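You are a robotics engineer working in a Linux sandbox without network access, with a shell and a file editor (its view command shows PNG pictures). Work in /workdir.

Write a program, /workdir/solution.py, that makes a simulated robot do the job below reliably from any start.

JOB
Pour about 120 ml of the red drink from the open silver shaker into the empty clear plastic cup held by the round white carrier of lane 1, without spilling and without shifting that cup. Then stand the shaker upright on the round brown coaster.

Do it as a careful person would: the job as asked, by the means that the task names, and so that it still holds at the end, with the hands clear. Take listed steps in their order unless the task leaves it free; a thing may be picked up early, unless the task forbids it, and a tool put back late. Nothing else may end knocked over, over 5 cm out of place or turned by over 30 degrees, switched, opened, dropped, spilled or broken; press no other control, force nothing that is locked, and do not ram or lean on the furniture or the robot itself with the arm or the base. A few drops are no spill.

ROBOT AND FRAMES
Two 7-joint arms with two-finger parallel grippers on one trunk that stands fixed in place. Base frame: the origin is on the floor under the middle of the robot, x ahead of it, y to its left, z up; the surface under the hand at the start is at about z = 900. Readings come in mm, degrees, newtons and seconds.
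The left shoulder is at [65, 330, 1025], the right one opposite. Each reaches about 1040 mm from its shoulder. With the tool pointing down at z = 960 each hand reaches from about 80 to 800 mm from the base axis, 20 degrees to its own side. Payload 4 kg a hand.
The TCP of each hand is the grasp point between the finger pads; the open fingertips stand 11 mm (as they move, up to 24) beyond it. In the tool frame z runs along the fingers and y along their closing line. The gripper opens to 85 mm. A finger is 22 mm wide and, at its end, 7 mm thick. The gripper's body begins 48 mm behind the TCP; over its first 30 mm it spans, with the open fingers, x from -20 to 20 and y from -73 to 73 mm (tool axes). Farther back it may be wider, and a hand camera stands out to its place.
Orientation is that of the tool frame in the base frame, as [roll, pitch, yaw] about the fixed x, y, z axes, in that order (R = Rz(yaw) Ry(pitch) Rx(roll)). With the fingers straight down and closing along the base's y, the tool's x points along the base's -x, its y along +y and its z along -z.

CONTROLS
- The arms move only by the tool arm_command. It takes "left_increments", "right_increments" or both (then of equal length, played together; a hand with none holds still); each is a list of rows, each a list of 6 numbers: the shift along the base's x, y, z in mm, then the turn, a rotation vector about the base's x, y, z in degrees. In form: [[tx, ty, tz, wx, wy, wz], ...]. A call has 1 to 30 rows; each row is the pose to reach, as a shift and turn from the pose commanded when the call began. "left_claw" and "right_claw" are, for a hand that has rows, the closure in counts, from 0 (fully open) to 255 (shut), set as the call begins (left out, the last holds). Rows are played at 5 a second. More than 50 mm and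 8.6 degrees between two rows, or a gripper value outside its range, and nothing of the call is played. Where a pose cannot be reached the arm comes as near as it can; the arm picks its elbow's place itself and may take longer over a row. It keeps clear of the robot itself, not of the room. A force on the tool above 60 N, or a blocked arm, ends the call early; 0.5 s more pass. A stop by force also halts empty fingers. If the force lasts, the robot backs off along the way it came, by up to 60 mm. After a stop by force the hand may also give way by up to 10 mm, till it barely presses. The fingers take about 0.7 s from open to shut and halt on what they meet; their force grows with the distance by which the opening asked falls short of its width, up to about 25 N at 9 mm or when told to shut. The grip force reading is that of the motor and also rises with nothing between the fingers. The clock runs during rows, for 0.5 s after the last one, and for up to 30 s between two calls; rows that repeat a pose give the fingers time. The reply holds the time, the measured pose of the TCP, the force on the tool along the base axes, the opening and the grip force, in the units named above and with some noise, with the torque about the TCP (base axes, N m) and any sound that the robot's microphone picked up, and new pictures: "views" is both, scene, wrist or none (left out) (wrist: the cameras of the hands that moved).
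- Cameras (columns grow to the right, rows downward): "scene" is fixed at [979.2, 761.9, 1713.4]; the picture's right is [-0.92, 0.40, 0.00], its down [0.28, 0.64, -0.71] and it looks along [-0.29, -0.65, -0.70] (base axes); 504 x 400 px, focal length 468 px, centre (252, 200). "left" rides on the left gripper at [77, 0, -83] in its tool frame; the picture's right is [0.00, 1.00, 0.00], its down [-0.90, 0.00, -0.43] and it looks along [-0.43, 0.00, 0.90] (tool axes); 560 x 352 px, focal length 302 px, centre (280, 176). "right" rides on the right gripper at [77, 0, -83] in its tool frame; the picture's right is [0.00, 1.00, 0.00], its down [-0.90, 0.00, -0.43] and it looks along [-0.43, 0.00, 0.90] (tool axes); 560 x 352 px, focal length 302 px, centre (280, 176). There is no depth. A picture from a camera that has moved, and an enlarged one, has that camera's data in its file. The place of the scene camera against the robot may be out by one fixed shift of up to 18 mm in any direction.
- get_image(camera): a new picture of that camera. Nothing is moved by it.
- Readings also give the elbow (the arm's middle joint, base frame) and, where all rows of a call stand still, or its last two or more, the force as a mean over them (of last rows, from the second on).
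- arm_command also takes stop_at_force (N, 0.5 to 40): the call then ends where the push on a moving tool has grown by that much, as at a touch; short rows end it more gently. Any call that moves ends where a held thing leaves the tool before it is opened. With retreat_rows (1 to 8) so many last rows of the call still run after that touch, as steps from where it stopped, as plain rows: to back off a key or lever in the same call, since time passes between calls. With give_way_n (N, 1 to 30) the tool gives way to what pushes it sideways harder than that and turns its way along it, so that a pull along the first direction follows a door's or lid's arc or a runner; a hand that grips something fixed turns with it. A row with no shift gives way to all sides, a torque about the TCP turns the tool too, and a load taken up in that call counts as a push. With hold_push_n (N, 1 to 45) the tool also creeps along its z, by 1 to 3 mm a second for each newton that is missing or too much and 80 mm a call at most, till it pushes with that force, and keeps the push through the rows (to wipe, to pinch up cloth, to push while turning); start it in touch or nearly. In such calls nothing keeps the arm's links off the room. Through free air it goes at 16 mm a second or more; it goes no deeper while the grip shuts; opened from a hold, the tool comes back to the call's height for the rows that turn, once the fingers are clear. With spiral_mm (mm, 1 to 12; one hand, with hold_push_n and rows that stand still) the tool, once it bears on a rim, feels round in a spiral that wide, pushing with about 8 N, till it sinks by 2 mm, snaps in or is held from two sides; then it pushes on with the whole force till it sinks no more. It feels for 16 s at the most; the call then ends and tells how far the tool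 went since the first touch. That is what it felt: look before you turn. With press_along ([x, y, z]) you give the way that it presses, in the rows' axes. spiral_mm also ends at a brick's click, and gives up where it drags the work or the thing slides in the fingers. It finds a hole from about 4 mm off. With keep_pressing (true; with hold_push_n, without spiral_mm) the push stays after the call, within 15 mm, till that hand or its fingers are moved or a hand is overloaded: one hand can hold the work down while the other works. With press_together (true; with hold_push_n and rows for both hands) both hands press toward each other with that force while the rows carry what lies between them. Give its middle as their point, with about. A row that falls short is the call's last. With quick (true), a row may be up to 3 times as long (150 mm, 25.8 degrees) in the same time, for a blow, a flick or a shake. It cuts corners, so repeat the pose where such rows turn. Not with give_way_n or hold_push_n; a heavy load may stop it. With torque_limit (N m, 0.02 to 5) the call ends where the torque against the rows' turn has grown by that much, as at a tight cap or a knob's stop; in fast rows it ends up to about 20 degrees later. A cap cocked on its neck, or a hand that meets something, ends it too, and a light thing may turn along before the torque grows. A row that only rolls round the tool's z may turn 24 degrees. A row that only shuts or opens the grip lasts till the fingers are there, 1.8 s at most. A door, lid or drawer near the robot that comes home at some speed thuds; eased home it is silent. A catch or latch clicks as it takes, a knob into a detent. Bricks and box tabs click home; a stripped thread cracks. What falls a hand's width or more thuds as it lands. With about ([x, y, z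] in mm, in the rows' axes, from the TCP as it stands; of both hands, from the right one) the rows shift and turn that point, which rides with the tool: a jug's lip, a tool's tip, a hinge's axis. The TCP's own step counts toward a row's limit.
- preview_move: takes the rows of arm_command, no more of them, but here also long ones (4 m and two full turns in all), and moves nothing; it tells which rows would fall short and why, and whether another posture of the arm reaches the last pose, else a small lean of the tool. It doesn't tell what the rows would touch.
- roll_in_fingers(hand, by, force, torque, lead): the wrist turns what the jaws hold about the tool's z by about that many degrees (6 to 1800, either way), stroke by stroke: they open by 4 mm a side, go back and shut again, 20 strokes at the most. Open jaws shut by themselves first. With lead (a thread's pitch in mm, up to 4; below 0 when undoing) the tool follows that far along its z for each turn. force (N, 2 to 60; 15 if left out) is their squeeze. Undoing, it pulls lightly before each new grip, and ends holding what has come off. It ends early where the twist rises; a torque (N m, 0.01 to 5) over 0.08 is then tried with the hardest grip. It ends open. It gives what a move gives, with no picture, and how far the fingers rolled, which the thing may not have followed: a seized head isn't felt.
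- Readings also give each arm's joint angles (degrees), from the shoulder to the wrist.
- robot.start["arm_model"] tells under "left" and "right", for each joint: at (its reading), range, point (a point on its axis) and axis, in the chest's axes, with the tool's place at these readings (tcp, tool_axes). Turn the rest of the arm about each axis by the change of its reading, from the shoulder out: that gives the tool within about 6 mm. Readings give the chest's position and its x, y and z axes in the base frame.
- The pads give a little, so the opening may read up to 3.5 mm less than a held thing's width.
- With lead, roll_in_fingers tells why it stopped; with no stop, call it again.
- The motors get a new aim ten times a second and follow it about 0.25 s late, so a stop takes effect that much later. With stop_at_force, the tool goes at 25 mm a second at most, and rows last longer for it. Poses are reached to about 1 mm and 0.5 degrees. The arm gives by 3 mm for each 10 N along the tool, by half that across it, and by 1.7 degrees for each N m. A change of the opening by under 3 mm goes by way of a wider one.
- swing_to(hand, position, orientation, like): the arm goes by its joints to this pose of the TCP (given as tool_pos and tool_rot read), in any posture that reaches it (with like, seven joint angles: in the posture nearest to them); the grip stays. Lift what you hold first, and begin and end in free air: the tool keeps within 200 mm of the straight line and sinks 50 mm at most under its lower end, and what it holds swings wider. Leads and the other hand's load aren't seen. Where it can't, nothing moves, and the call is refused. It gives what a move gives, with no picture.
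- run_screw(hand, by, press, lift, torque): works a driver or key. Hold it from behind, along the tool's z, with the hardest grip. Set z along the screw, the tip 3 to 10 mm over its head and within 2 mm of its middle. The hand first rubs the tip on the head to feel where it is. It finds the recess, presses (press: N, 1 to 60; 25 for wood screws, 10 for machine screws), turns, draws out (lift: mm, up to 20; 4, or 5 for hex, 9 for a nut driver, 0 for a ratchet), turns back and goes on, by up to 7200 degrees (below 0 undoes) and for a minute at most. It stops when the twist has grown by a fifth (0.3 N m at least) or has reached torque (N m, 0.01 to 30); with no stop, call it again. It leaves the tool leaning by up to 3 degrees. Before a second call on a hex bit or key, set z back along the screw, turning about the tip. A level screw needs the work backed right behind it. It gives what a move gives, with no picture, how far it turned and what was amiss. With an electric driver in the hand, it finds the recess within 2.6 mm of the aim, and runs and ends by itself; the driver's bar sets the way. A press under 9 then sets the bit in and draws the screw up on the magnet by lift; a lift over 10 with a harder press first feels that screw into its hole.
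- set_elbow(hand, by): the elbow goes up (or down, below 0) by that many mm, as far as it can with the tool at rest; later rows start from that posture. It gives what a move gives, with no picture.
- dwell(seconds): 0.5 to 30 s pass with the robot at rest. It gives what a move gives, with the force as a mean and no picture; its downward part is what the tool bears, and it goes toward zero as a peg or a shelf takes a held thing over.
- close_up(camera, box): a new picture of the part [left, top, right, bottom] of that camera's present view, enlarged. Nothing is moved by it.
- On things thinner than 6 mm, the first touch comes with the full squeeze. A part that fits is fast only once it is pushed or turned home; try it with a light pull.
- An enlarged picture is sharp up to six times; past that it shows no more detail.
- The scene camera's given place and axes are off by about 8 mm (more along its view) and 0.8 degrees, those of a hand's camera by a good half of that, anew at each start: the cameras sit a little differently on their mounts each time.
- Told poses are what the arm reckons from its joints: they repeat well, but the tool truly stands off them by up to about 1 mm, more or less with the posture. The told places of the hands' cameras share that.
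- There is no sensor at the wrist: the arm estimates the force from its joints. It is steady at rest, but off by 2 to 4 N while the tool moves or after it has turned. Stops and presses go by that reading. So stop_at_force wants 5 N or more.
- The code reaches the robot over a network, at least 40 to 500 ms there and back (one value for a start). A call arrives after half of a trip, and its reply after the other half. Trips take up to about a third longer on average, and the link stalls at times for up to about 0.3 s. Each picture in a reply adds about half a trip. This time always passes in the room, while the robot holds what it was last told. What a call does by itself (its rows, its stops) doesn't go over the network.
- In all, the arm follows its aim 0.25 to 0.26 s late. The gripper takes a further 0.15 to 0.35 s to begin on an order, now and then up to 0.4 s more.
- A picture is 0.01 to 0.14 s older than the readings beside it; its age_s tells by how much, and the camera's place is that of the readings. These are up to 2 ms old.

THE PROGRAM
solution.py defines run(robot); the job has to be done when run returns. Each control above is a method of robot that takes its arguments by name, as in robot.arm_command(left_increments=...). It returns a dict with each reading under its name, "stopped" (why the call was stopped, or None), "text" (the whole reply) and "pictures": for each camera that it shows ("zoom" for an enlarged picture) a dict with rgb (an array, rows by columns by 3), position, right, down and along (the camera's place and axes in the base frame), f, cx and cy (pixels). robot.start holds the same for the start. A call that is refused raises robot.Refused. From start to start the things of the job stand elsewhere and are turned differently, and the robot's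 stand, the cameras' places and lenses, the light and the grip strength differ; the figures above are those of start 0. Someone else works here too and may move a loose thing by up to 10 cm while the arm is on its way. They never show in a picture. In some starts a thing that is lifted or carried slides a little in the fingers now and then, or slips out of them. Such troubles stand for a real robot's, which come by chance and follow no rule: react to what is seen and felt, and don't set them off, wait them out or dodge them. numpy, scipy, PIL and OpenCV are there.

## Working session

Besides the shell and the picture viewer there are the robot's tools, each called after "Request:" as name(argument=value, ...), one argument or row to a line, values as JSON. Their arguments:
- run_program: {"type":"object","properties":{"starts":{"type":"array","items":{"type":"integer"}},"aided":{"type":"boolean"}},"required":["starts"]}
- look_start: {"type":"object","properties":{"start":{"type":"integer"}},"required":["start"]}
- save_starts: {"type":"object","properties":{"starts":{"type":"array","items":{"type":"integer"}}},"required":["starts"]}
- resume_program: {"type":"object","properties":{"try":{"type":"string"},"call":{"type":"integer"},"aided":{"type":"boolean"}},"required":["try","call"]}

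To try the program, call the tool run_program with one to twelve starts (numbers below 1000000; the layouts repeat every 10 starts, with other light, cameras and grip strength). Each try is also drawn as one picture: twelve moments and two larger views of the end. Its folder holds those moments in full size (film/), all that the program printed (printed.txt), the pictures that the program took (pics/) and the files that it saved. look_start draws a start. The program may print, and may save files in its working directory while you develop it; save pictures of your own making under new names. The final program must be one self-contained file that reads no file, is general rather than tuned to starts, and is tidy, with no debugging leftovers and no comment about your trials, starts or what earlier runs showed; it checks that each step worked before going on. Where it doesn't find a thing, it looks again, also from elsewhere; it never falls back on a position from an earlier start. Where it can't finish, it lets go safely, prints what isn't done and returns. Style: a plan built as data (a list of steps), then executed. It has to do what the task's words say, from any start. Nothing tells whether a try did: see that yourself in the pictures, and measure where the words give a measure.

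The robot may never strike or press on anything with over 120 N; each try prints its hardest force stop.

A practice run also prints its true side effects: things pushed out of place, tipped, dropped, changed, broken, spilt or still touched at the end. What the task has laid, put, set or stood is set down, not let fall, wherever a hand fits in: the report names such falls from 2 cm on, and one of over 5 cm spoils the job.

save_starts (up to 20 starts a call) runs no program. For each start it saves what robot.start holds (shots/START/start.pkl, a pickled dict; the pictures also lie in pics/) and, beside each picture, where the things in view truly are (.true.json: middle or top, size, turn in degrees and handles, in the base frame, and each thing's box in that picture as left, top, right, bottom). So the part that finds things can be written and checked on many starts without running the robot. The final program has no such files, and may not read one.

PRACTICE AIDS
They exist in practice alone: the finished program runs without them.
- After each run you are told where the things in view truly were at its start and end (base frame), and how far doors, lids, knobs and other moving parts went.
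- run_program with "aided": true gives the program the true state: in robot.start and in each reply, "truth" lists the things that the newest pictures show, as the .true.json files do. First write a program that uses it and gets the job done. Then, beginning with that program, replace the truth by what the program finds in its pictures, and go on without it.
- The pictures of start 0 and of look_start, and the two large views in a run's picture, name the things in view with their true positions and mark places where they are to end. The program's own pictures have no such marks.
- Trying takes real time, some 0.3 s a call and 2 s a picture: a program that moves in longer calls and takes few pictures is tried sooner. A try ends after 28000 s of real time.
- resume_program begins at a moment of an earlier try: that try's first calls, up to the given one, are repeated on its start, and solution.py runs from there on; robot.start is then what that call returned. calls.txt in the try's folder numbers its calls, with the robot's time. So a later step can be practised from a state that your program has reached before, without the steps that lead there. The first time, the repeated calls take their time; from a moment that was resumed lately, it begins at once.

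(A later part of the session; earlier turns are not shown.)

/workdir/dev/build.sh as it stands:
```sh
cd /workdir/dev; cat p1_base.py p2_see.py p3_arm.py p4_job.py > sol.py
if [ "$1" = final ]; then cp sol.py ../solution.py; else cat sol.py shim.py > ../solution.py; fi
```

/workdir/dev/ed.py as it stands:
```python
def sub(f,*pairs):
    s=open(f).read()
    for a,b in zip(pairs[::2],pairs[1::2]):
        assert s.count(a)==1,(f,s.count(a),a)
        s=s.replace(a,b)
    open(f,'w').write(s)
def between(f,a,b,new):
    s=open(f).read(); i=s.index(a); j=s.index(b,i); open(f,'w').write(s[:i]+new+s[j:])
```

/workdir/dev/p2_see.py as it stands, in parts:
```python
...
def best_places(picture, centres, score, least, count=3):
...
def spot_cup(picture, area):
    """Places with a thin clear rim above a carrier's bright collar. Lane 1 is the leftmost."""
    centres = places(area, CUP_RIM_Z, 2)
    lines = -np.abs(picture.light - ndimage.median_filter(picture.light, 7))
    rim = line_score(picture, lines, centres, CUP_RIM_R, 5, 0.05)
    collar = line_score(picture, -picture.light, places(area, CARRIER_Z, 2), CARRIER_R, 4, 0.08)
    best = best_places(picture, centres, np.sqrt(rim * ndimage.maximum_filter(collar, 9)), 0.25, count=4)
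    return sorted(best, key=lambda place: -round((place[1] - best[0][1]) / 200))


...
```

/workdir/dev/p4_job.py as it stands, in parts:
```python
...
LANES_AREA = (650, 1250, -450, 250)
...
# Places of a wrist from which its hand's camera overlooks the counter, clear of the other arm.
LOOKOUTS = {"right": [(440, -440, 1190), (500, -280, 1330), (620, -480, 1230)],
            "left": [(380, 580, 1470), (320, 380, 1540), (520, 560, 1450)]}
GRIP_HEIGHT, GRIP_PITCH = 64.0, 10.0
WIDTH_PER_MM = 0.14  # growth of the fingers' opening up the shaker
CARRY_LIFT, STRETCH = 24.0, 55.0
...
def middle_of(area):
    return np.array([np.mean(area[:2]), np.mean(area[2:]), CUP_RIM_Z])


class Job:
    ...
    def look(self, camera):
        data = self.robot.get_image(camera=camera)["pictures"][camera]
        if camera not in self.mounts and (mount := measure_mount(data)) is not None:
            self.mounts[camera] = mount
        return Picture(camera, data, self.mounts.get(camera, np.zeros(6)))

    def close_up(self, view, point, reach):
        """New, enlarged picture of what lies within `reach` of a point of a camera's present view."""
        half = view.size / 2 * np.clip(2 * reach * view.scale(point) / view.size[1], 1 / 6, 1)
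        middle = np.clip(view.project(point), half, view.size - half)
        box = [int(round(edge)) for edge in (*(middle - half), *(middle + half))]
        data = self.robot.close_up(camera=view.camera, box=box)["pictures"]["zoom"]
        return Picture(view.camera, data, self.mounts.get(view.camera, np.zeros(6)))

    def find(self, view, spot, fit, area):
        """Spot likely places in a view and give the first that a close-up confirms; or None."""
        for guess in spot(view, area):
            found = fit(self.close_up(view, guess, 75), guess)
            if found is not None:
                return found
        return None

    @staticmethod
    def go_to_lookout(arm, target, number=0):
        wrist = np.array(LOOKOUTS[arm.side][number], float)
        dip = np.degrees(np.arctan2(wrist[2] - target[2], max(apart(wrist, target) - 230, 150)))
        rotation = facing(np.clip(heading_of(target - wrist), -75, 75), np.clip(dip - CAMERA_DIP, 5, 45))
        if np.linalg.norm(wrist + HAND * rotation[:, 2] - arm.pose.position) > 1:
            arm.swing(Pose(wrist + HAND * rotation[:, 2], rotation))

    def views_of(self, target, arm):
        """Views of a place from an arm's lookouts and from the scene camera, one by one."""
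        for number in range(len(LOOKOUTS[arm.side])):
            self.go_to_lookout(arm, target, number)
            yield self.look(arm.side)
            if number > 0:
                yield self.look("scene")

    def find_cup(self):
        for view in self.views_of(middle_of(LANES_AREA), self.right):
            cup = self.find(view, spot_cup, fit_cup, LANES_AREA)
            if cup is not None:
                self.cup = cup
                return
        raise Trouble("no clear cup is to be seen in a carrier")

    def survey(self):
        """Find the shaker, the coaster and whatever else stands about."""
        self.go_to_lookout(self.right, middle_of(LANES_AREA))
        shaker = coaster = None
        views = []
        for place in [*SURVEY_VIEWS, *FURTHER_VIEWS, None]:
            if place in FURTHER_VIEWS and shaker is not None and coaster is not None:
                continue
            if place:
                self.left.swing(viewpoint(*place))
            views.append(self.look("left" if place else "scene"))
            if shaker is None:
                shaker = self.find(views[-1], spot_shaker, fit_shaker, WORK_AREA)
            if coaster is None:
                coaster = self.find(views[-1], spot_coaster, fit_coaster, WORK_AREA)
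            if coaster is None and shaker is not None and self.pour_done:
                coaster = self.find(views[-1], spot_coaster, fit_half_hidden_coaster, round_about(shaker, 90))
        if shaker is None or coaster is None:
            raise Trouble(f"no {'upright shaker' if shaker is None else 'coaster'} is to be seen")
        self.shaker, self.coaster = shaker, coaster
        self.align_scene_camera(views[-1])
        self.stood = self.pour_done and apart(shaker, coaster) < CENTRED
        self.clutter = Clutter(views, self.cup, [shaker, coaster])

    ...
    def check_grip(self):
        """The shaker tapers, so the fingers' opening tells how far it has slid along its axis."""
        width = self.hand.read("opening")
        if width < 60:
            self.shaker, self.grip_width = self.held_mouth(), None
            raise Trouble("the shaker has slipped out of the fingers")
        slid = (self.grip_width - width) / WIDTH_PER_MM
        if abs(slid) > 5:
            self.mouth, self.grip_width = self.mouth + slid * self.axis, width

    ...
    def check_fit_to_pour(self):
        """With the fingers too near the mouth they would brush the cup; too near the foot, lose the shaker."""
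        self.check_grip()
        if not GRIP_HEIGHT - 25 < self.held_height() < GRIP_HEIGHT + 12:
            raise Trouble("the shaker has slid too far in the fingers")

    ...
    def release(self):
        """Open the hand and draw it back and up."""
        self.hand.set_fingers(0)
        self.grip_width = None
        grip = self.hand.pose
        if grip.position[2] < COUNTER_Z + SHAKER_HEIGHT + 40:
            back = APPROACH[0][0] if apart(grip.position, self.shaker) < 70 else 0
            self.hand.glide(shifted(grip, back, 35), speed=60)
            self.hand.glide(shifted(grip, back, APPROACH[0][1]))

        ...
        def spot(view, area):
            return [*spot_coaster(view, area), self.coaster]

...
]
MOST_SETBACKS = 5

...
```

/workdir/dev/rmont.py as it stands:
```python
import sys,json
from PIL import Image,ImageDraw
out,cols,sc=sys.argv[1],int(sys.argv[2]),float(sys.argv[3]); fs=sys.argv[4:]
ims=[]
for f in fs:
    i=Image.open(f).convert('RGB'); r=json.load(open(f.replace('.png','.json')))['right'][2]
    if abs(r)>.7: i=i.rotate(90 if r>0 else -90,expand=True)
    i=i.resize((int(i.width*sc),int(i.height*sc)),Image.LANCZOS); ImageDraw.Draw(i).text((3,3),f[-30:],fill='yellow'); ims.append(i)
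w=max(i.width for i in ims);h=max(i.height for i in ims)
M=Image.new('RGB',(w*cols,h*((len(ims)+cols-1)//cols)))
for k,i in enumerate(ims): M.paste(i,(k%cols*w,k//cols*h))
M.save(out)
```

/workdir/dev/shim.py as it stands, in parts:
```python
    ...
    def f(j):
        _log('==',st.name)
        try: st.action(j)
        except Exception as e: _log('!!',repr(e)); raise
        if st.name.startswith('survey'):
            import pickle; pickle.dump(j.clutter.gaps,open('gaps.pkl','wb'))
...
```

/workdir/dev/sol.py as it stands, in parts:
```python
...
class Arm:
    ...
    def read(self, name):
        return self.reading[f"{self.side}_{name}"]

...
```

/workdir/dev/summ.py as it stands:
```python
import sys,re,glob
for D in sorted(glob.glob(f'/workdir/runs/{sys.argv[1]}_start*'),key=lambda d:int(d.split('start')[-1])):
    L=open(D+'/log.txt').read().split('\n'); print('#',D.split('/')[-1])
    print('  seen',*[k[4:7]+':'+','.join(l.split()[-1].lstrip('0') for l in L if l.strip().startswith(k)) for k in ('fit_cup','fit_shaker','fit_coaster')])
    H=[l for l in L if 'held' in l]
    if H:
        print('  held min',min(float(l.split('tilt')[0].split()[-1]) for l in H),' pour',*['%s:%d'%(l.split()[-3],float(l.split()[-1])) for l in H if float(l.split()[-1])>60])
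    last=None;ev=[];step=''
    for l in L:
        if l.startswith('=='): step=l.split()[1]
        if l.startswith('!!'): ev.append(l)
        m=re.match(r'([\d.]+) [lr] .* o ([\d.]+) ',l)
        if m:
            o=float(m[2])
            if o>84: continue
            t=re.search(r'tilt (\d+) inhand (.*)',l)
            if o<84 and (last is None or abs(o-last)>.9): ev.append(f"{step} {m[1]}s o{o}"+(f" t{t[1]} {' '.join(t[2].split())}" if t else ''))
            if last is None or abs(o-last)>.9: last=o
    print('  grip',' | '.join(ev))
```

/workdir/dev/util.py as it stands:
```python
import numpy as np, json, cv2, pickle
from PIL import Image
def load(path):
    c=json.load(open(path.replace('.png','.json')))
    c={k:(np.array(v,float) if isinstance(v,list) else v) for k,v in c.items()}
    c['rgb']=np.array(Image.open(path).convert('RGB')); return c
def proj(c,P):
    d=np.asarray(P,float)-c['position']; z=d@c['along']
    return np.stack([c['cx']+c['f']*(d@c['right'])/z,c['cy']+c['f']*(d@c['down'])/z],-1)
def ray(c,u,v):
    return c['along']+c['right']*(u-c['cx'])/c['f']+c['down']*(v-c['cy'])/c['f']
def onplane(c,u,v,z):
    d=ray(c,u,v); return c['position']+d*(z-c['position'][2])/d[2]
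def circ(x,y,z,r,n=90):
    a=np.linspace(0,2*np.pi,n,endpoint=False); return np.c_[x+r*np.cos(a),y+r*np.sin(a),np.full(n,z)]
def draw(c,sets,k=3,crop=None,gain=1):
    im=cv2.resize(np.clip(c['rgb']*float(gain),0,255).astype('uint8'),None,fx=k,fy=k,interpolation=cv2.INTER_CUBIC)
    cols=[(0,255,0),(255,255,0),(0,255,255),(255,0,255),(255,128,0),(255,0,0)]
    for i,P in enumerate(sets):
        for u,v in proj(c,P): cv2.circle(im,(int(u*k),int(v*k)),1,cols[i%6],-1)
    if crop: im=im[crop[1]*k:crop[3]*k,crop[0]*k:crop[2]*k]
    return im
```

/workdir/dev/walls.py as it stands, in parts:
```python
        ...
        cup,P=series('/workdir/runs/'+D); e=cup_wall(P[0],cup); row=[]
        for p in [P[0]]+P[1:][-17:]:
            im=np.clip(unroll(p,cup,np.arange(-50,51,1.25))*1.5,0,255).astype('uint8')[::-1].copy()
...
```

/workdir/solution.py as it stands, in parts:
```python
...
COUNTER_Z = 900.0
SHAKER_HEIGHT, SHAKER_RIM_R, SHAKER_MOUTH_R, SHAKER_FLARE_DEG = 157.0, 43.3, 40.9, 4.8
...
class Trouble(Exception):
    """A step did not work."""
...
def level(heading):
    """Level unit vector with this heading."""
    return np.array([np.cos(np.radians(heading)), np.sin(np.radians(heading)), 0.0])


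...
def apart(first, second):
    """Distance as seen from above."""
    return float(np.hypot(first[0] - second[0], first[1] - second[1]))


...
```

```bash
cd /workdir/dev; python3 summ.py 012
```

```text
# 012_start20
  seen cup:.62,.79 sha:.22,.19,.99,1.0,.79,.79,.81 coa:1.0,.57,.76,.75
  held min 0.83  pour 71.0:72 71.8:75 72.8:95 72.9:109 73.0:112 44.0:121
  grip take 50.0s o71.9 t0 [13.3 -0.2 -1.2]
# 012_start21
  seen cup:.61,.69 sha:.99,1.0,.82,.75,1.0 coa:.72,1.0,.58,.71
  held min 0.81  pour 54.1:64 64.8:64 64.9:63 68.9:63 70.1:72 70.2:75 71.2:81 72.0:103 72.1:108 72.2:108 72.5:112 44.0:120
  grip take 51.3s o71.2 t0 [13.1 -0. -1.7]
# 012_start22
  seen cup:.58,.81 sha:.81,1.0,.96,.82,.81,1.0,.99,.82,.96 coa:1.0,.49,1.0,.49,.64,.74
  held min 0.79  pour 53.1:60 62.1:60 63.2:60 64.3:60 66.4:62 66.5:60 69.5:67 70.5:76 71.5:96 71.6:100 72.0:110 72.1:110 72.3:116 44.0:122
  grip take 61.4s o72.4 t0 [14.1 -0.3 -2.1] | bring 65.1s o76.9 t0 [-12.3 -0.2 1.3] | !! Trouble('the shaker has slid down in the fingers') | take 120.0s o72.0 t0 [13.9 0.6 -1.7] | pour 205.9s o70.0 t43 [19.8 0.6 -2.6]
# 012_start23
  seen cup:.61,.82 sha:.99,1.0,.93,.92,.96 coa:1.0,.49,.51,.69
  held min 0.85  pour 69.2:60 71.2:78 71.3:83 72.2:93 72.3:100 72.5:110 72.6:111 44.0:120
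  grip take 59.3s o71.5 t0 [13.7 -0.6 -1.3]
# 012_start24
  seen cup:.35,.6,.69 sha:.99,1.0,.89,.74,.99 coa:.92,.89,.58,.74
  held min 0.79  pour 70.0:69 70.5:77 71.5:91 71.9:105 72.0:111 44.0:121
  grip take 61.4s o71.2 t0 [16.3 0. -5.5]
# 012_start25
  seen cup:.61,.76,.78 sha:1.0,1.0,.85,.76,.81,1.0,.82,.72,.79,1.0,.83,.69,.89,1.0,.85,.72,.96 coa:1.0,1.0,1.0,1.0,1.0,1.0,1.0,1.0,.67,.68
  held min 0.9  pour 72.0:80 72.1:87 72.9:96 73.1:108 73.2:110 73.3:113 44.0:121
  grip take 47.5s o72.9 t0 [12.9 -0.3 -0.6] | bring 56.2s o72.0 t0 [14.5 -0.1 -1.2] | bring 74.0s o69.9 t1 [20.5 0.1 -0. ] | lean 98.0s o68.9 t44 [26.8 -0. -0.4] | !! Trouble('the shaker has slid too far in the fingers') | take 190.5s o71.2 t0 [12.5 -0.1 -1.9] | bring 194.4s o75.6 t2 [-14.5 -0.6 0.5] | !! Trouble('the shaker has slid down in the fingers') | take 244.4s o71.2 t0 [13.4 -0.2 -1.6] | bring 255.1s o75.6 t2 [-13. 0.9 0.1] | !! Trouble('the shaker has slid down in the fingers') | bring 266.0s o74.3 t1 [-6.8 -0.2 0.1] | take 318.6s o71.2 t0 [13.1 -0.4 -0.8] | pour 370.1s o70.3 t51 [17.2 -0.3 -1.7] | stand 451.2s o69.3 t1 [24.9 -0. -1.9]
# 012_start26
  seen cup:.6,.0,.57,.0,.62,.0,.56,.0,.57,.0 sha:.96,1.0,.82,.81,.62,1.0,.89,.79,.62,1.0,.81,.82,.62,1.0,.92,.81,.6,.96,1.0,.89,.81,.62,1.0,.89,.81 coa:1.0,.69,.83,.81,.83,.81,.81
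  grip take 61.3s o71.3 t0 [12.3 -0.6 -0.3] | !! Trouble('the cup cannot be measured from close by') | take 140.9s o72.8 t0 [12.9 -0.5 -1.7] | !! Trouble('the cup cannot be measured from close by') | take 219.5s o75.1 t1 [-11.9 -0.4 1. ] | !! Trouble('the shaker has slid down in the fingers') | take 274.2s o71.3 t0 [12.3 -0.1 -1.4] | !! Trouble('the cup cannot be measured from close by') | take 353.8s o72.8 t0 [12.1 -0.7 -1.7] | !! Trouble('the cup cannot be measured from close by') | !! Trouble('the cup cannot be measured from close by')
# 012_start27
  seen cup:.6,.79 sha:1.0,1.0,.96,.93,.99,.93,.71,.88 coa:1.0,.68,.78,.75
  held min 0.88  pour 71.0:65 72.0:94 72.1:102 72.3:99 72.9:112 44.0:121
  grip take 67.3s o72.5 t0 [14.5 0.1 -0.1] | stand 246.3s o71.5 t0 [14. 2.7 -0.6]
# 012_start28
  seen cup:.68,.86 sha:1.0,1.0,.92,.81,.93,.82,.86,.78 coa:.94,1.0,.72,.72
  held min 0.88  pour 71.0:72 71.2:72 72.2:93 72.3:94 73.0:106 73.1:120 44.0:123
  grip take 67.1s o71.6 t0 [13.7 -0.2 -0.3] | stand 191.5s o69.6 t0 [23.2 0.5 -1. ] | stand 228.5s o72.8 t0 [13.6 -0.6 -0.9]
# 012_start29
  seen cup:.64,.81 sha:1.0,1.0,.93,.75,.99 coa:1.0,.44,.56,.72
  held min 0.83  pour 71.2:66 71.3:84 71.4:91 71.9:97 72.2:101 72.5:107 72.6:108 72.7:115 44.0:120
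  grip take 61.0s o72.7 t0 [13.5 0.2 -0.9]
```

```bash
cd /workdir/runs/012_start26; grep -E 'mount' log.txt; grep -A7 -m1 '== watch' log.txt | cut -c1-150; grep -m1 fit_cup log.txt; cd pics; F=$(python3 -c "
import glob,json
print(*[f.replace('.json','.png') for f in sorted(glob.glob('*.json')) if 'true' not in f and abs(json.load(open(f))['right'][2])>.7][:2])"); python3 /workdir/dev/rmont.py /workdir/pics/a11.png 2 1 $F
```

```text
    measure_mount  [ 4.1  0.2 -0.5  0.   0.2  0.1] 0.96
    measure_mount  [-1.1 -6.4 -5.1  0.3 -0.   0.2] 1.0
== watch the cup
73.4 r [ 651.4  -77.1 1127.7] h39 err [-0.1  0.1 -0.3] [   7   21   -3  117   42  -45 -111] Fz -3.8 o 85.3  
75.4 r [ 651.4  -77.1 1017.7] h39 err [-0.1 -0.1 -0.4] [  9  36  -1 123  33 -62 -96] Fz -3.2 o 85.3  
    fit_cup right None 0.0
!! Trouble('the cup cannot be measured from close by')
79.8 l [734.4 227.5 961. ] h-2 err [ 0.8 -0.  12.4] [ 20  44   8 120 -12 -63  -2] Fz -1.2 o 71.9 stopped in row 9 (left hand): the force on the tool c
81.6 l [735.2 227.5 973.4] h-2 err [-0.9 -0.8  0.1] [ 20  44   8 120 -12 -63  -2] Fz 1.2 o 85.3  sh [736.0, 228.0, 979.0] tilt 0 inhand [ 5.7 -1.4  0.
84.5 l [ 630.3  231.  1008.4] h-2 err [-0.9 -0.2 -0.3] [ 23  34   7 138 -15 -72  -2] Fz 0.1 o 85.3  sh [736.0, 228.0, 979.0] tilt 0 inhand [-10.3  -1.
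    fit_cup right [778.2  65.7 970.3] 0.6
```

View /workdir/pics/a11.png

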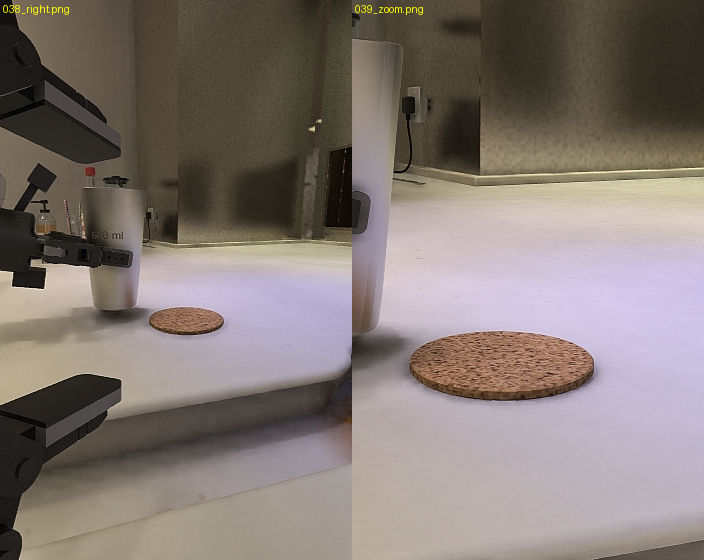

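```bash
cd /workdir/dev; sed -i 's/P\[1:\]\[-17:\]/P[::-2][:17][::-1]/' walls.py; python3 walls.py ../pics/a12.png 012_start21 012_start22; cat > stops.py <<'EOF'
import sys,re,glob,numpy as np
np.set_printoptions(precision=1,suppress=True,linewidth=200)
num=lambda s:np.array([float(x) for x in s.replace(',',' ').split()])
E=[]
for D in sorted(sum([glob.glob(f'/workdir/runs/{a}_start*') for a in sys.argv[1:]],[])):
    L=open(D+'/log.txt').read().split('\n'); row=[]
    for a,b in zip(L,L[1:]):
        m=re.match(r'[\d.]+ ([lr]) \[([^\]]*)\] h(-?\d+) .* sh \[([^\]]*)\]',a); f=re.match(r' +fit_shaker (.)\w+ \[([^\]]*)\]',b)
        if m and f and m[1]==f[1] and num(m[2])[2]<1180:
            e=num(f[2])-num(m[4])-[0,0,78]; h=np.radians(int(m[3])); row+=[e[0]*np.cos(h)+e[1]*np.sin(h),-e[0]*np.sin(h)+e[1]*np.cos(h),e[2]]
            if len(row)==9: E.append(row); row=[]
E=np.array(E); print(len(E)); print(E.mean(0));print(E.std(0));print(abs(E).max(0))
EOF
python3 stops.py 011 012
```

```text
30
[ 1.1  0.1  0.8 -1.1 -0.1  1.6 -0.7 -0.1  1.3]
[1.4 0.9 1.6 1.2 0.9 1.2 1.  0.8 1. ]
[5.2 3.  3.5 4.7 2.9 3.5 3.  2.8 3.2]
```

View /workdir/pics/a12.png

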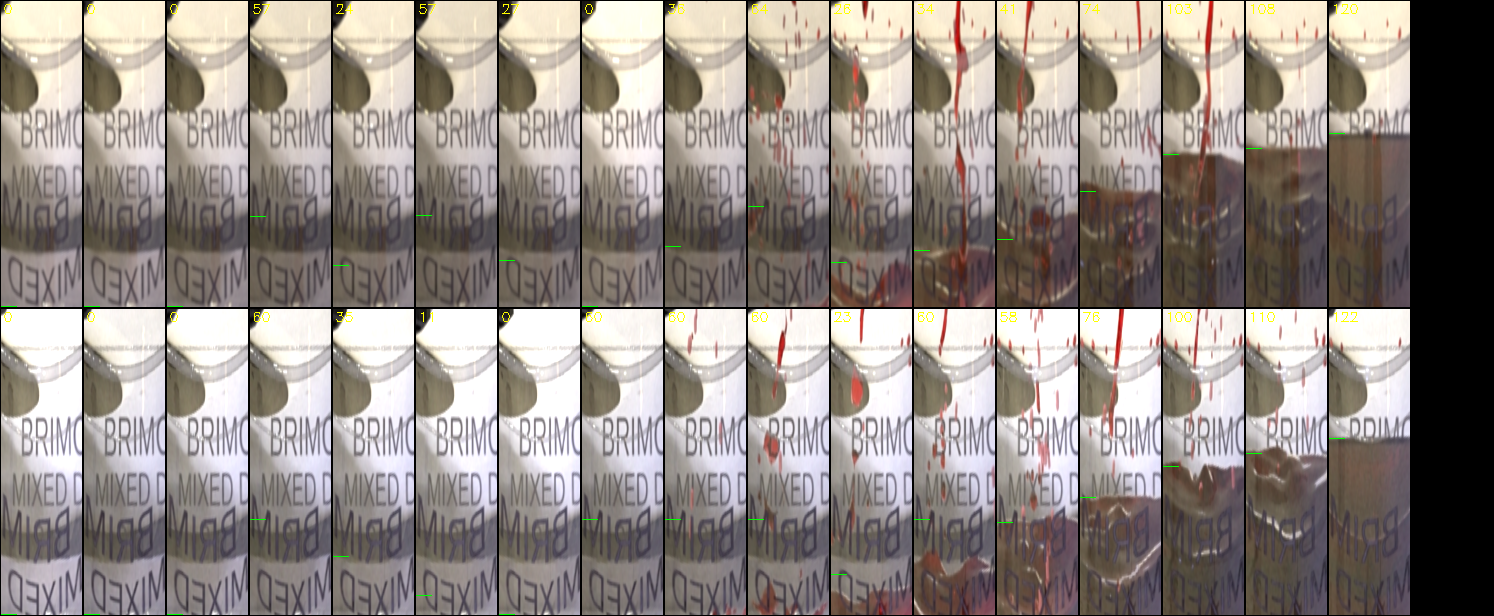

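```bash
cd /workdir/dev; python3 - <<'EOF'
from ed import *
sub('p2_see.py','''bright collar. Lane 1 is the leftmost."""''','''bright collar."""''',
'''    best = best_places(picture, centres, np.sqrt(rim * ndimage.maximum_filter(collar, 9)), 0.25, count=4)
    return sorted(best, key=lambda place: -round((place[1] - best[0][1]) / 200))''',
'''    return best_places(picture, centres, np.sqrt(rim * ndimage.maximum_filter(collar, 9)), 0.25, count=4)''')
between('p4_job.py','    def find(self','    @staticmethod\n    def go_to','''    def sightings(self, view, spot, fit, area):
        """Spot likely places in a view and give those that a close-up confirms, one by one."""
        for guess in spot(view, area):
            found = fit(self.close_up(view, guess, 75), guess)
            if found is not None:
                yield found

    def find(self, view, spot, fit, area):
        return next(self.sightings(view, spot, fit, area), None)

''')
between('p4_job.py','    def find_cup','    def survey','''    def find_cup(self):
        """A rim counts where two views put it at the same place. Lane 1 is the leftmost."""
        earlier = []
        for view in self.views_of(middle_of(LANES_AREA), self.right):
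            rims = list(self.sightings(view, spot_cup, fit_cup, LANES_AREA))
            cups = [(rim + other) / 2 for rim in rims for other in earlier if apart(rim, other) < 12]
            if cups:
                self.cup = max(cups, key=lambda cup: cup[1])
                return
            earlier += rims
        raise Trouble("no clear cup is to be seen in a carrier")

''')
sub('p4_job.py','''WIDTH_PER_MM = 0.14  # growth of the fingers' opening up the shaker''','''SETTLED_WIDTH = 71.2  # the fingers' opening there, once the pads have given''',
'''        slid = (self.grip_width - width) / WIDTH_PER_MM
        if abs(slid) > 5:''','''        unmoved = np.clip(width, min(self.grip_width, SETTLED_WIDTH), self.grip_width)
        slid = (unmoved - width) / (2 * np.tan(np.radians(SHAKER_FLARE_DEG)))
        if abs(slid) > 4:''','GRIP_HEIGHT - 25','GRIP_HEIGHT - 30','MOST_SETBACKS = 5','MOST_SETBACKS = 8',
'''        if grip.position[2] < COUNTER_Z + SHAKER_HEIGHT + 40:''','''        if self.shaker is not None and grip.position[2] < COUNTER_Z + SHAKER_HEIGHT + 40:''')
EOF
cat > inject.py <<'EOF'

def _inj(st):
    def f(j):
        rng=np.random.default_rng(int(abs(j.cup[0])*1000) if j.cup is not None else 0)
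        if st.name.startswith('take') and not hasattr(j,'_a'):
            j._a=rng.uniform(30,100)*level(rng.uniform(0,360)); j.shaker=j.shaker+j._a; print('offset shaker',j._a)
        if st.name.startswith('stand') and not hasattr(j,'_b'):
            j._b=rng.uniform(25,100)*level(rng.uniform(0,360)); j.coaster=j.coaster+j._b; print('offset coaster',j._b)
        st.action(j)
    return st._replace(action=f)
PLAN=[_inj(s) for s in PLAN]
EOF
sh build.sh; python3 -c "import sol"; cat inject.py >> ../solution.py
```

```text
(no output)
```

Request:
run_program(
  starts=[26,31,33,34,35,37],
  aided=true,
)

```text
start 26: the program ran to its end; ended at 270 s after 141 calls; force stops 0; side effects: none; picture: runs/013_start26/film.png
truly, at the start (base frame, mm): steel shaker middle [612.0, 184.0, 979.0], turned -5.0 degrees; plastic cup middle [940.0, -74.0, 937.0], turned -28.0 degrees; coaster middle [813.0, 157.0, 903.0], turned -19.0 degrees; cup of red drink middle [525.0, 533.0, 941.0], turned -70.0 degrees
truly, at the end (base frame, mm): steel shaker middle [809.0, 161.0, 985.0], turned -18.0 degrees; plastic cup middle [940.0, -74.0, 937.0], turned -28.0 degrees; coaster middle [813.0, 157.0, 903.0], turned -19.0 degrees; first cup carrier middle [940.0, -74.0, 868.0], slid to 0.0 (shut 0.0, open 641.0)
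truly, parts that move: second cup carrier slides from 0 (shut) to 609 (open) mm: 0 at the start, 0 to 0 on the way, 0 at the end; first cup carrier slides from 0 (shut) to 641 (open) mm: 0 at the start, 0 to 0 on the way, 0 at the end; third cup carrier slides from 0 (shut) to 591 (open) mm: 0 at the start, 0 to 0 on the way, 0 at the end
offset shaker [-73.4 -11.1   0. ]
offset coaster [ 58.4 -42.3   0. ]
The cup holds about 119 ml.
The shaker stands on the coaster.

start 31: the program ran to its end; ended at 214 s after 160 calls; force stops 0; side effects: none; picture: runs/013_start31/film.png
truly, at the start (base frame, mm): steel shaker middle [587.0, 188.0, 979.0], turned -83.0 degrees; plastic cup middle [940.0, -124.0, 937.0], turned -28.0 degrees; coaster middle [730.0, 179.0, 903.0], turned 34.0 degrees; first lane key middle [245.0, -118.0, 904.0], slid to -0.0 (shut 0.0, open 3.0); second lane key middle [245.0, -387.0, 904.0], slid to -0.0 (shut 0.0, open 3.0); cup of red drink middle [525.0, 457.0, 941.0], turned -70.0 degrees
truly, at the end (base frame, mm): steel shaker middle [731.0, 174.0, 985.0], turned -91.0 degrees; plastic cup middle [940.0, -124.0, 937.0], turned -28.0 degrees; coaster middle [730.0, 179.0, 903.0], turned 34.0 degrees; cup of red drink middle [525.0, 457.0, 941.0], turned -70.0 degrees
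truly, parts that move: first lane key slides from 0 (shut) to 3 (open) mm: -0 at the start, -0 to -0 on the way, -0 at the end; second lane key slides from 0 (shut) to 3 (open) mm: -0 at the start, -0 to -0 on the way, -0 at the end; second cup carrier slides from 0 (shut) to 609 (open) mm: 0 at the start, 0 to 0 on the way, 0 at the end; first cup carrier slides from 0 (shut) to 641 (open) mm: 0 at the start, 0 to 0 on the way, 0 at the end; third cup carrier slides from 0 (shut) to 591 (open) mm: 0 at the start, 0 to 0 on the way, 0 at the end
offset shaker [ 30.6 -35.1   0. ]
offset coaster [ 31.1 -11.9   0. ]
The cup holds about 120 ml.
The shaker stands on the coaster.

start 33: the program ran to its end; ended at 252 s after 153 calls; force stops 0; side effects: none; picture: runs/013_start33/film.png
truly, at the start (base frame, mm): steel shaker middle [492.0, 303.0, 979.0], turned 156.0 degrees; plastic cup middle [940.0, -124.0, 937.0], turned -28.0 degrees; coaster middle [739.0, 269.0, 903.0], turned 178.0 degrees; first lane key middle [245.0, -118.0, 904.0], slid to -0.0 (shut 0.0, open 3.0)
truly, at the end (base frame, mm): steel shaker middle [739.0, 272.0, 985.0], turned 142.0 degrees; plastic cup middle [940.0, -124.0, 937.0], turned -28.0 degrees; coaster middle [739.0, 269.0, 903.0], turned 178.0 degrees
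truly, parts that move: first lane key slides from 0 (shut) to 3 (open) mm: -0 at the start, -0 to -0 on the way, -0 at the end; second cup carrier slides from 0 (shut) to 609 (open) mm: 0 at the start, 0 to 0 on the way, 0 at the end; first cup carrier slides from 0 (shut) to 641 (open) mm: 0 at the start, 0 to 0 on the way, 0 at the end; third cup carrier slides from 0 (shut) to 591 (open) mm: 0 at the start, 0 to 0 on the way, 0 at the end
offset shaker [-22.3  68.6   0. ]
offset coaster [-45.   17.4   0. ]
The cup holds about 122 ml.
The shaker stands on the coaster.

start 34: the program ran to its end; ended at 390 s after 207 calls; force stops 0; side effects: none; picture: runs/013_start34/film.png
truly, at the start (base frame, mm): steel shaker middle [581.0, 158.0, 979.0], turned -19.0 degrees; plastic cup middle [940.0, -124.0, 937.0], turned -28.0 degrees; coaster middle [718.0, 84.0, 903.0], turned -66.0 degrees; first lane key middle [245.0, -118.0, 904.0], slid to -0.0 (shut 0.0, open 3.0); cup of red drink middle [525.0, 463.0, 941.0], turned -70.0 degrees; second lane key middle [245.0, -387.0, 904.0], slid to -0.0 (shut 0.0, open 3.0)
truly, at the end (base frame, mm): steel shaker middle [716.0, 86.0, 985.0], turned -19.0 degrees; plastic cup middle [940.0, -124.0, 937.0], turned -28.0 degrees; coaster middle [719.0, 84.0, 903.0], turned -66.0 degrees; cup of red drink middle [525.0, 463.0, 941.0], turned -70.0 degrees
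truly, parts that move: first lane key slides from 0 (shut) to 3 (open) mm: -0 at the start, -0 to -0 on the way, -0 at the end; second lane key slides from 0 (shut) to 3 (open) mm: -0 at the start, -0 to -0 on the way, -0 at the end; second cup carrier slides from 0 (shut) to 609 (open) mm: 0 at the start, 0 to 0 on the way, 0 at the end; first cup carrier slides from 0 (shut) to 641 (open) mm: 0 at the start, 0 to 0 on the way, 0 at the end; third cup carrier slides from 0 (shut) to 591 (open) mm: 0 at the start, 0 to 0 on the way, 0 at the end
offset shaker [-46.8  50.9   0. ]
Could not take the shaker: the shaker has slid down in the fingers
Could not bring it to the cup: the shaker has slid down in the fingers
offset coaster [ -2.7 -29.6   0. ]
The cup holds about 120 ml.
The shaker stands on the coaster.

start 35: the program ran to its end; ended at 231 s after 150 calls; force stops 0; side effects: none; picture: runs/013_start35/film.png
truly, at the start (base frame, mm): steel shaker middle [625.0, 271.0, 979.0], turned 84.0 degrees; plastic cup middle [940.0, -124.0, 937.0], turned -28.0 degrees; coaster middle [425.0, 222.0, 903.0], turned -67.0 degrees; first lane key middle [245.0, -118.0, 904.0], slid to -0.0 (shut 0.0, open 3.0); cup of red drink middle [409.0, 555.0, 941.0], turned -70.0 degrees; second lane key middle [245.0, -387.0, 904.0], slid to -0.0 (shut 0.0, open 3.0)
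truly, at the end (base frame, mm): steel shaker middle [425.0, 218.0, 985.0], turned 114.0 degrees; plastic cup middle [940.0, -124.0, 937.0], turned -28.0 degrees; coaster middle [425.0, 222.0, 903.0], turned -67.0 degrees; cup of red drink middle [409.0, 555.0, 941.0], turned -70.0 degrees; first lane key middle [245.0, -118.0, 904.0], slid to -0.0 (shut 0.0, open 3.0)
truly, parts that move: first lane key slides from 0 (shut) to 3 (open) mm: -0 at the start, -0 to -0 on the way, -0 at the end; second lane key slides from 0 (shut) to 3 (open) mm: -0 at the start, -0 to -0 on the way, -0 at the end; second cup carrier slides from 0 (shut) to 609 (open) mm: 0 at the start, 0 to 0 on the way, 0 at the end; first cup carrier slides from 0 (shut) to 641 (open) mm: 0 at the start, 0 to 0 on the way, 0 at the end; third cup carrier slides from 0 (shut) to 591 (open) mm: 0 at the start, 0 to 0 on the way, 0 at the end
offset shaker [-12.3  43.3   0. ]
offset coaster [-17.9 -77.4   0. ]
The cup holds about 124 ml.
The shaker stands on the coaster.

start 37: the program ran to its end; ended at 305 s after 163 calls; force stops 0; side effects: none; picture: runs/013_start37/film.png
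truly, at the start (base frame, mm): steel shaker middle [573.0, 375.0, 979.0], turned -81.0 degrees; plastic cup middle [940.0, -124.0, 937.0], turned -28.0 degrees; coaster middle [888.0, 223.0, 903.0], turned -69.0 degrees; first lane key middle [245.0, -118.0, 904.0], slid to -0.0 (shut 0.0, open 3.0)
truly, at the end (base frame, mm): steel shaker middle [889.0, 220.0, 985.0], turned -99.0 degrees; plastic cup middle [940.0, -124.0, 937.0], turned -28.0 degrees; coaster middle [888.0, 223.0, 903.0], turned -69.0 degrees; cup of red drink middle [696.0, 555.0, 941.0], turned -70.0 degrees; first cup carrier middle [940.0, -124.0, 868.0], slid to -0.0 (shut 0.0, open 641.0)
truly, parts that move: first lane key slides from 0 (shut) to 3 (open) mm: -0 at the start, -0 to -0 on the way, -0 at the end; second cup carrier slides from 0 (shut) to 609 (open) mm: 0 at the start, 0 to 0 on the way, 0 at the end; first cup carrier slides from 0 (shut) to 641 (open) mm: 0 at the start, 0 to 0 on the way, -0 at the end; third cup carrier slides from 0 (shut) to 591 (open) mm: 0 at the start, 0 to 0 on the way, 0 at the end
offset shaker [28.4 25.   0. ]
offset coaster [-61.1   2.4   0. ]
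The cup holds about 120 ml.
The shaker stands on the coaster.
```

```bash
cd /workdir/dev; sh build.sh final; python3 summ.py 013
```

```text
# 013_start26
  seen cup:.62,.6,.29,.44,.1,.44,.18,.85 sha:.97,1.0,1.0,.85,.88,.96,.93 coa:1.0,.71,1.0,.51,.69
  held min 0.82  pour 70.0:67 70.7:88 71.0:92 71.7:101 71.9:107 72.0:111 44.0:119
  grip take 88.0s o71.6 t0 [14.2 0.1 -1.8] | pour 189.9s o69.9 t43 [20.8 0.6 -2.3]
# 013_start31
  seen cup:.61,.28,.21,.5,.18,.46,.75 sha:1.0,1.0,1.0,.9,.83,.97 coa:.69,1.0,.83,.64,.57,.72
  held min 0.83  pour 48.1:64 49.1:60 55.2:64 56.4:61 58.4:61 58.5:60 60.5:60 61.5:60 62.5:62 70.5:83 70.6:83 71.6:91 72.0:105 72.1:106 72.4:112 44.0:120
  grip take 77.3s o70.7 t0 [14.7 -0. -3. ]
# 013_start33
  seen cup:.62,.25,.31,.22,.1,.57,.24,.51,.18,.85 sha:1.0,.78,1.0,.89,.89,1.0 coa:1.0,.54,.01,.11,.49,.61,.51,.69
  held min 0.85  pour 71.0:75 71.1:80 72.0:97 72.1:102 72.4:104 72.7:116 44.0:121
  grip take 85.0s o71.8 t0 [14.9 -0.5 -0.8]
# 013_start34
  seen cup:.61,.25,.11,.19,.08,.26,.47,.15,.83 sha:1.0,.68,1.0,.86,.79,1.0,1.0,.83,.79,1.0,1.0,.89,.79,1.0 coa:.9,.74,.9,.75,1.0,.75,.78,.54,.72
  held min 0.83  pour 70.0:68 70.1:75 71.1:87 71.6:96 71.9:103 72.0:109 72.1:112 44.0:120
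  grip take 82.0s o71.6 t0 [14.5 -0.3 -0.7] | take 84.9s o75.2 t1 [-11. -0.3 -0.4] | !! Trouble('the shaker has slid down in the fingers') | take 155.3s o71.2 t0 [14. -0.1 -2.6] | bring 170.9s o73.5 t1 [-1.8 -0.4 5.2] | !! Trouble('the shaker has slid down in the fingers') | bring 172.2s o74.9 t1 [-8.1 0.1 5.9] | take 253.0s o70.9 t0 [14. -0.7 -1.1] | stand 352.0s o69.9 t1 [20.3 -0.6 1.7] | stand 366.5s o68.8 t2 [27.7 -0.1 2.8]
# 013_start35
  seen cup:.6,.25,.22,.22,.04,.47,.47,.83 sha:1.0,1.0,1.0,.99,.94,.99 coa:1.0,1.0,1.0,.62,.69
  held min 0.85  pour 71.0:67 72.1:91 72.2:100 72.3:106 72.4:109 72.5:110 72.6:113 44.0:123
  grip take 73.5s o72.9 t0 [15.6 -1. -2.4]
# 013_start37
  seen cup:.62,.24,.33,.08,.29,.53,.75,.46,.21,.15,.85 sha:1.0,1.0,1.0,.93,.9,.99,.81,.74,.83 coa:1.0,1.0,.71,.78,.75
  held min 0.79  pour 70.0:69 70.5:73 71.5:96 71.6:99 72.1:101 72.5:112 44.0:120
  grip take 88.6s o72.4 t0 [14.6 0.4 -1.5] | stand 261.7s o71.2 t0 [13.2 -0.4 -1. ]
```

```bash
cd /workdir/runs; for s in 26 33 34 37; do echo $s; sed -n '/== find/,/== survey/p' 013_start$s/log.txt | grep -E 'fit_cup|^[0-9]' | cut -c1-48 | sed 's/  */ /g; s/fit_cup//' | tr '\n' ';'; echo; done; cd 013_start34/pics; ls *.png | sed -n 4,17p | tr '\n' ' '; F=($(ls *.png | sed -n 4,17p | grep -v scene)); python3 /workdir/dev/rmont.py /workdir/pics/a13.png 4 0.65 ${F[@]:0:12}
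```

```text
26
10.1 r [ 696.5 -269. 1163. ] h34 err [ 0.2 0.5;  right [941.4 -71.4 976.7] 0.62;  right [778.4 65.8 970.2] 0.6;  right None 0.29;21.5 r [ 752.2 -179.1 1181.6] h22 err [ 0.5 -0.1;  right [939.8 -72.5 977.8] 0.44;  right None 0.1;  right [796.2 91.1 975.7] 0.44;  right None 0.18;
33
10.9 r [ 696.5 -269. 1163. ] h34 err [ 0.6 -0.3;  right [ 941.4 -122.7 976. ] 0.62;  right None 0.25;19.3 r [ 752.2 -179.1 1181.6] h22 err [ 0.2 -0.6;  right None 0.31;  right None 0.22;  right None 0.1;  scene [ 919.5 -139.9 980.5] 0.57;  scene None 0.24;29.5 r [ 813.8 -256.8 1138.3] h49 err [ 0.4 -0.6;  right [ 939.9 -124. 976.7] 0.51;  right None 0.18;
34
10.0 r [ 696.5 -269. 1163. ] h34 err [-0.2 -0.1;  right [ 943.5 -123.3 976.9] 0.61;  right None 0.25;  right None 0.11;20.2 r [ 752.2 -179.1 1181.6] h22 err [-0.1 0.4;  right None 0.19;  right None 0.08;  scene None 0.26;30.2 r [ 813.8 -256.8 1138.3] h49 err [ 0.5 -0.3;  right [ 941.9 -123.8 977.2] 0.47;  right None 0.15;
37
10.0 r [ 696.5 -269. 1163. ] h34 err [-0. 0.6;  right [ 941.7 -123.9 976. ] 0.62;  right None 0.24;19.9 r [ 752.2 -179.1 1181.6] h22 err [-0.1 0.3;  right None 0.33;  right None 0.08;  right None 0.29;  right [856.6 141.4 976.1] 0.53;  scene [ 923.3 -113.5 968.9] 0.75;33.0 r [ 813.8 -256.8 1138.3] h49 err [-0.3 -0.1;  right [ 942. -122. 975.4] 0.46;  right None 0.21;  right None 0.15;
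003_right.png 004_zoom.png 005_zoom.png 006_zoom.png 009_right.png 010_zoom.png 011_zoom.png 012_scene.png 013_zoom.png 016_right.png 017_zoom.png 018_zoom.png 023_left.png 024_zoom.png 
```

View /workdir/pics/a13.png

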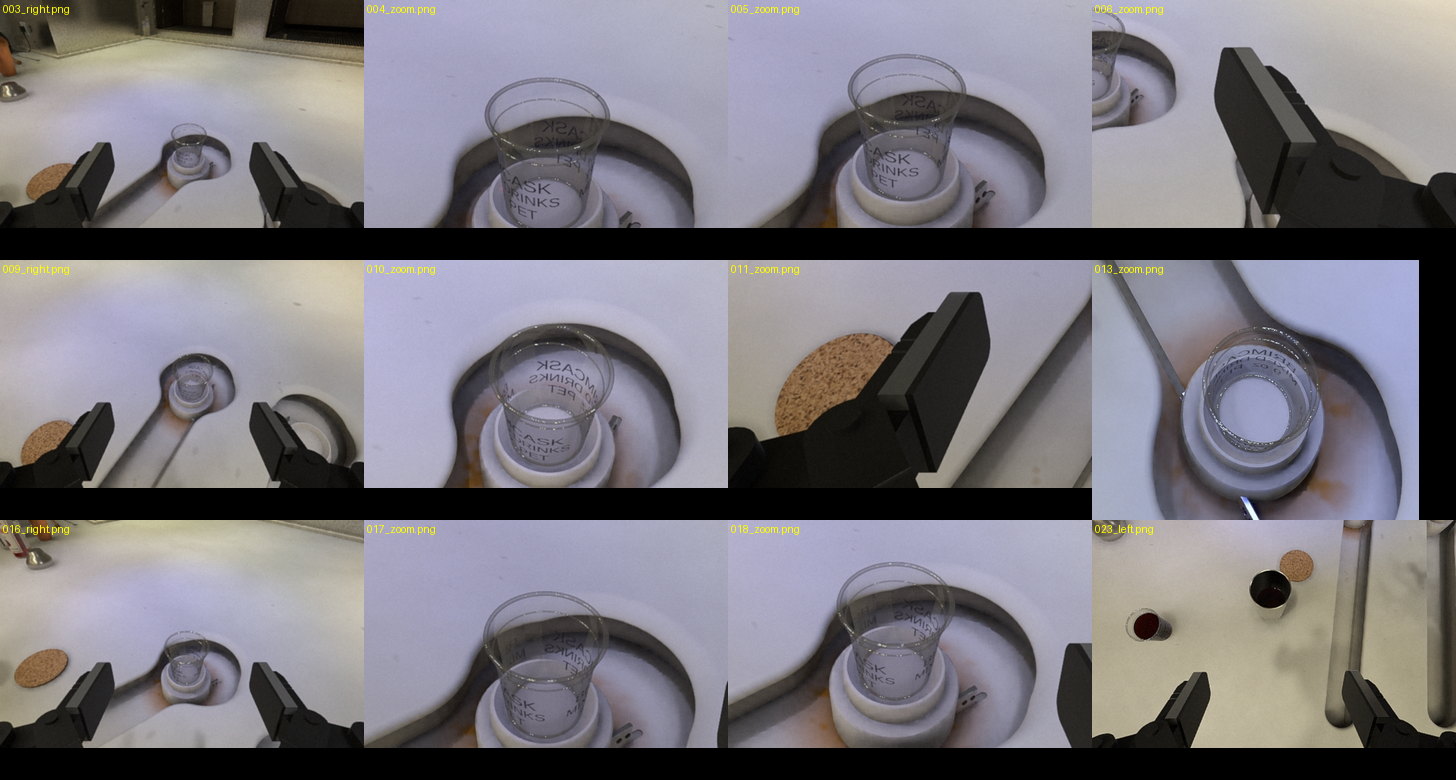

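```bash
cd /workdir/dev; python3 - <<'EOF'
from ed import *
sub('p4_job.py','(500, -280, 1330), (620, -480, 1230)]','(480, -260, 1170), (560, -540, 1180), (500, -280, 1330)]',
'''            if number > 0:
                yield self.look("scene")''','''        yield self.look("scene")''')
EOF
sh build.sh; python3 -m pyflakes sol.py 2>&1 | head; awk 'length>120' sol.py; for w in $(grep -oE '^(def [a-z_]+|    def [a-z_]+)' sol.py | awk '{print $2}') $(grep -oE '\b[A-Z][A-Z_]{3,}\b' sol.py | sort -u); do [ $(grep -cw $w sol.py) -lt 2 ] && echo unused $w; done; grep -nE 'open\(|truth|start [0-9]|trial' sol.py
```

```text
python3.13: No module named pyflakes
    return pixels - normals * bead * picture.scale(centre + SHAKER_MOUTH_R * spokes(len(pixels), axis))[:, None], normals
        if np.linalg.norm(self.lip_offset(rotation, mouth, axis) - self.lip_offset(rotation, self.mouth, self.axis)) > 3:
unused run
142:        def misses(trial):
143:            return np.sum((outline(trial)[0] - found) * normals, axis=1)[strong]
145:        def costs(trial):
146:            miss = misses(trial)
147:            return np.r_[np.sign(miss) * np.sqrt(np.log1p((2 * miss / tolerance) ** 2)), (trial - expected) / slack]
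343:    values, seen = fit_outline(lambda trial: mouth_outline(picture, *mouth(trial)), mouth_edge(picture, centre), 0.15,
```

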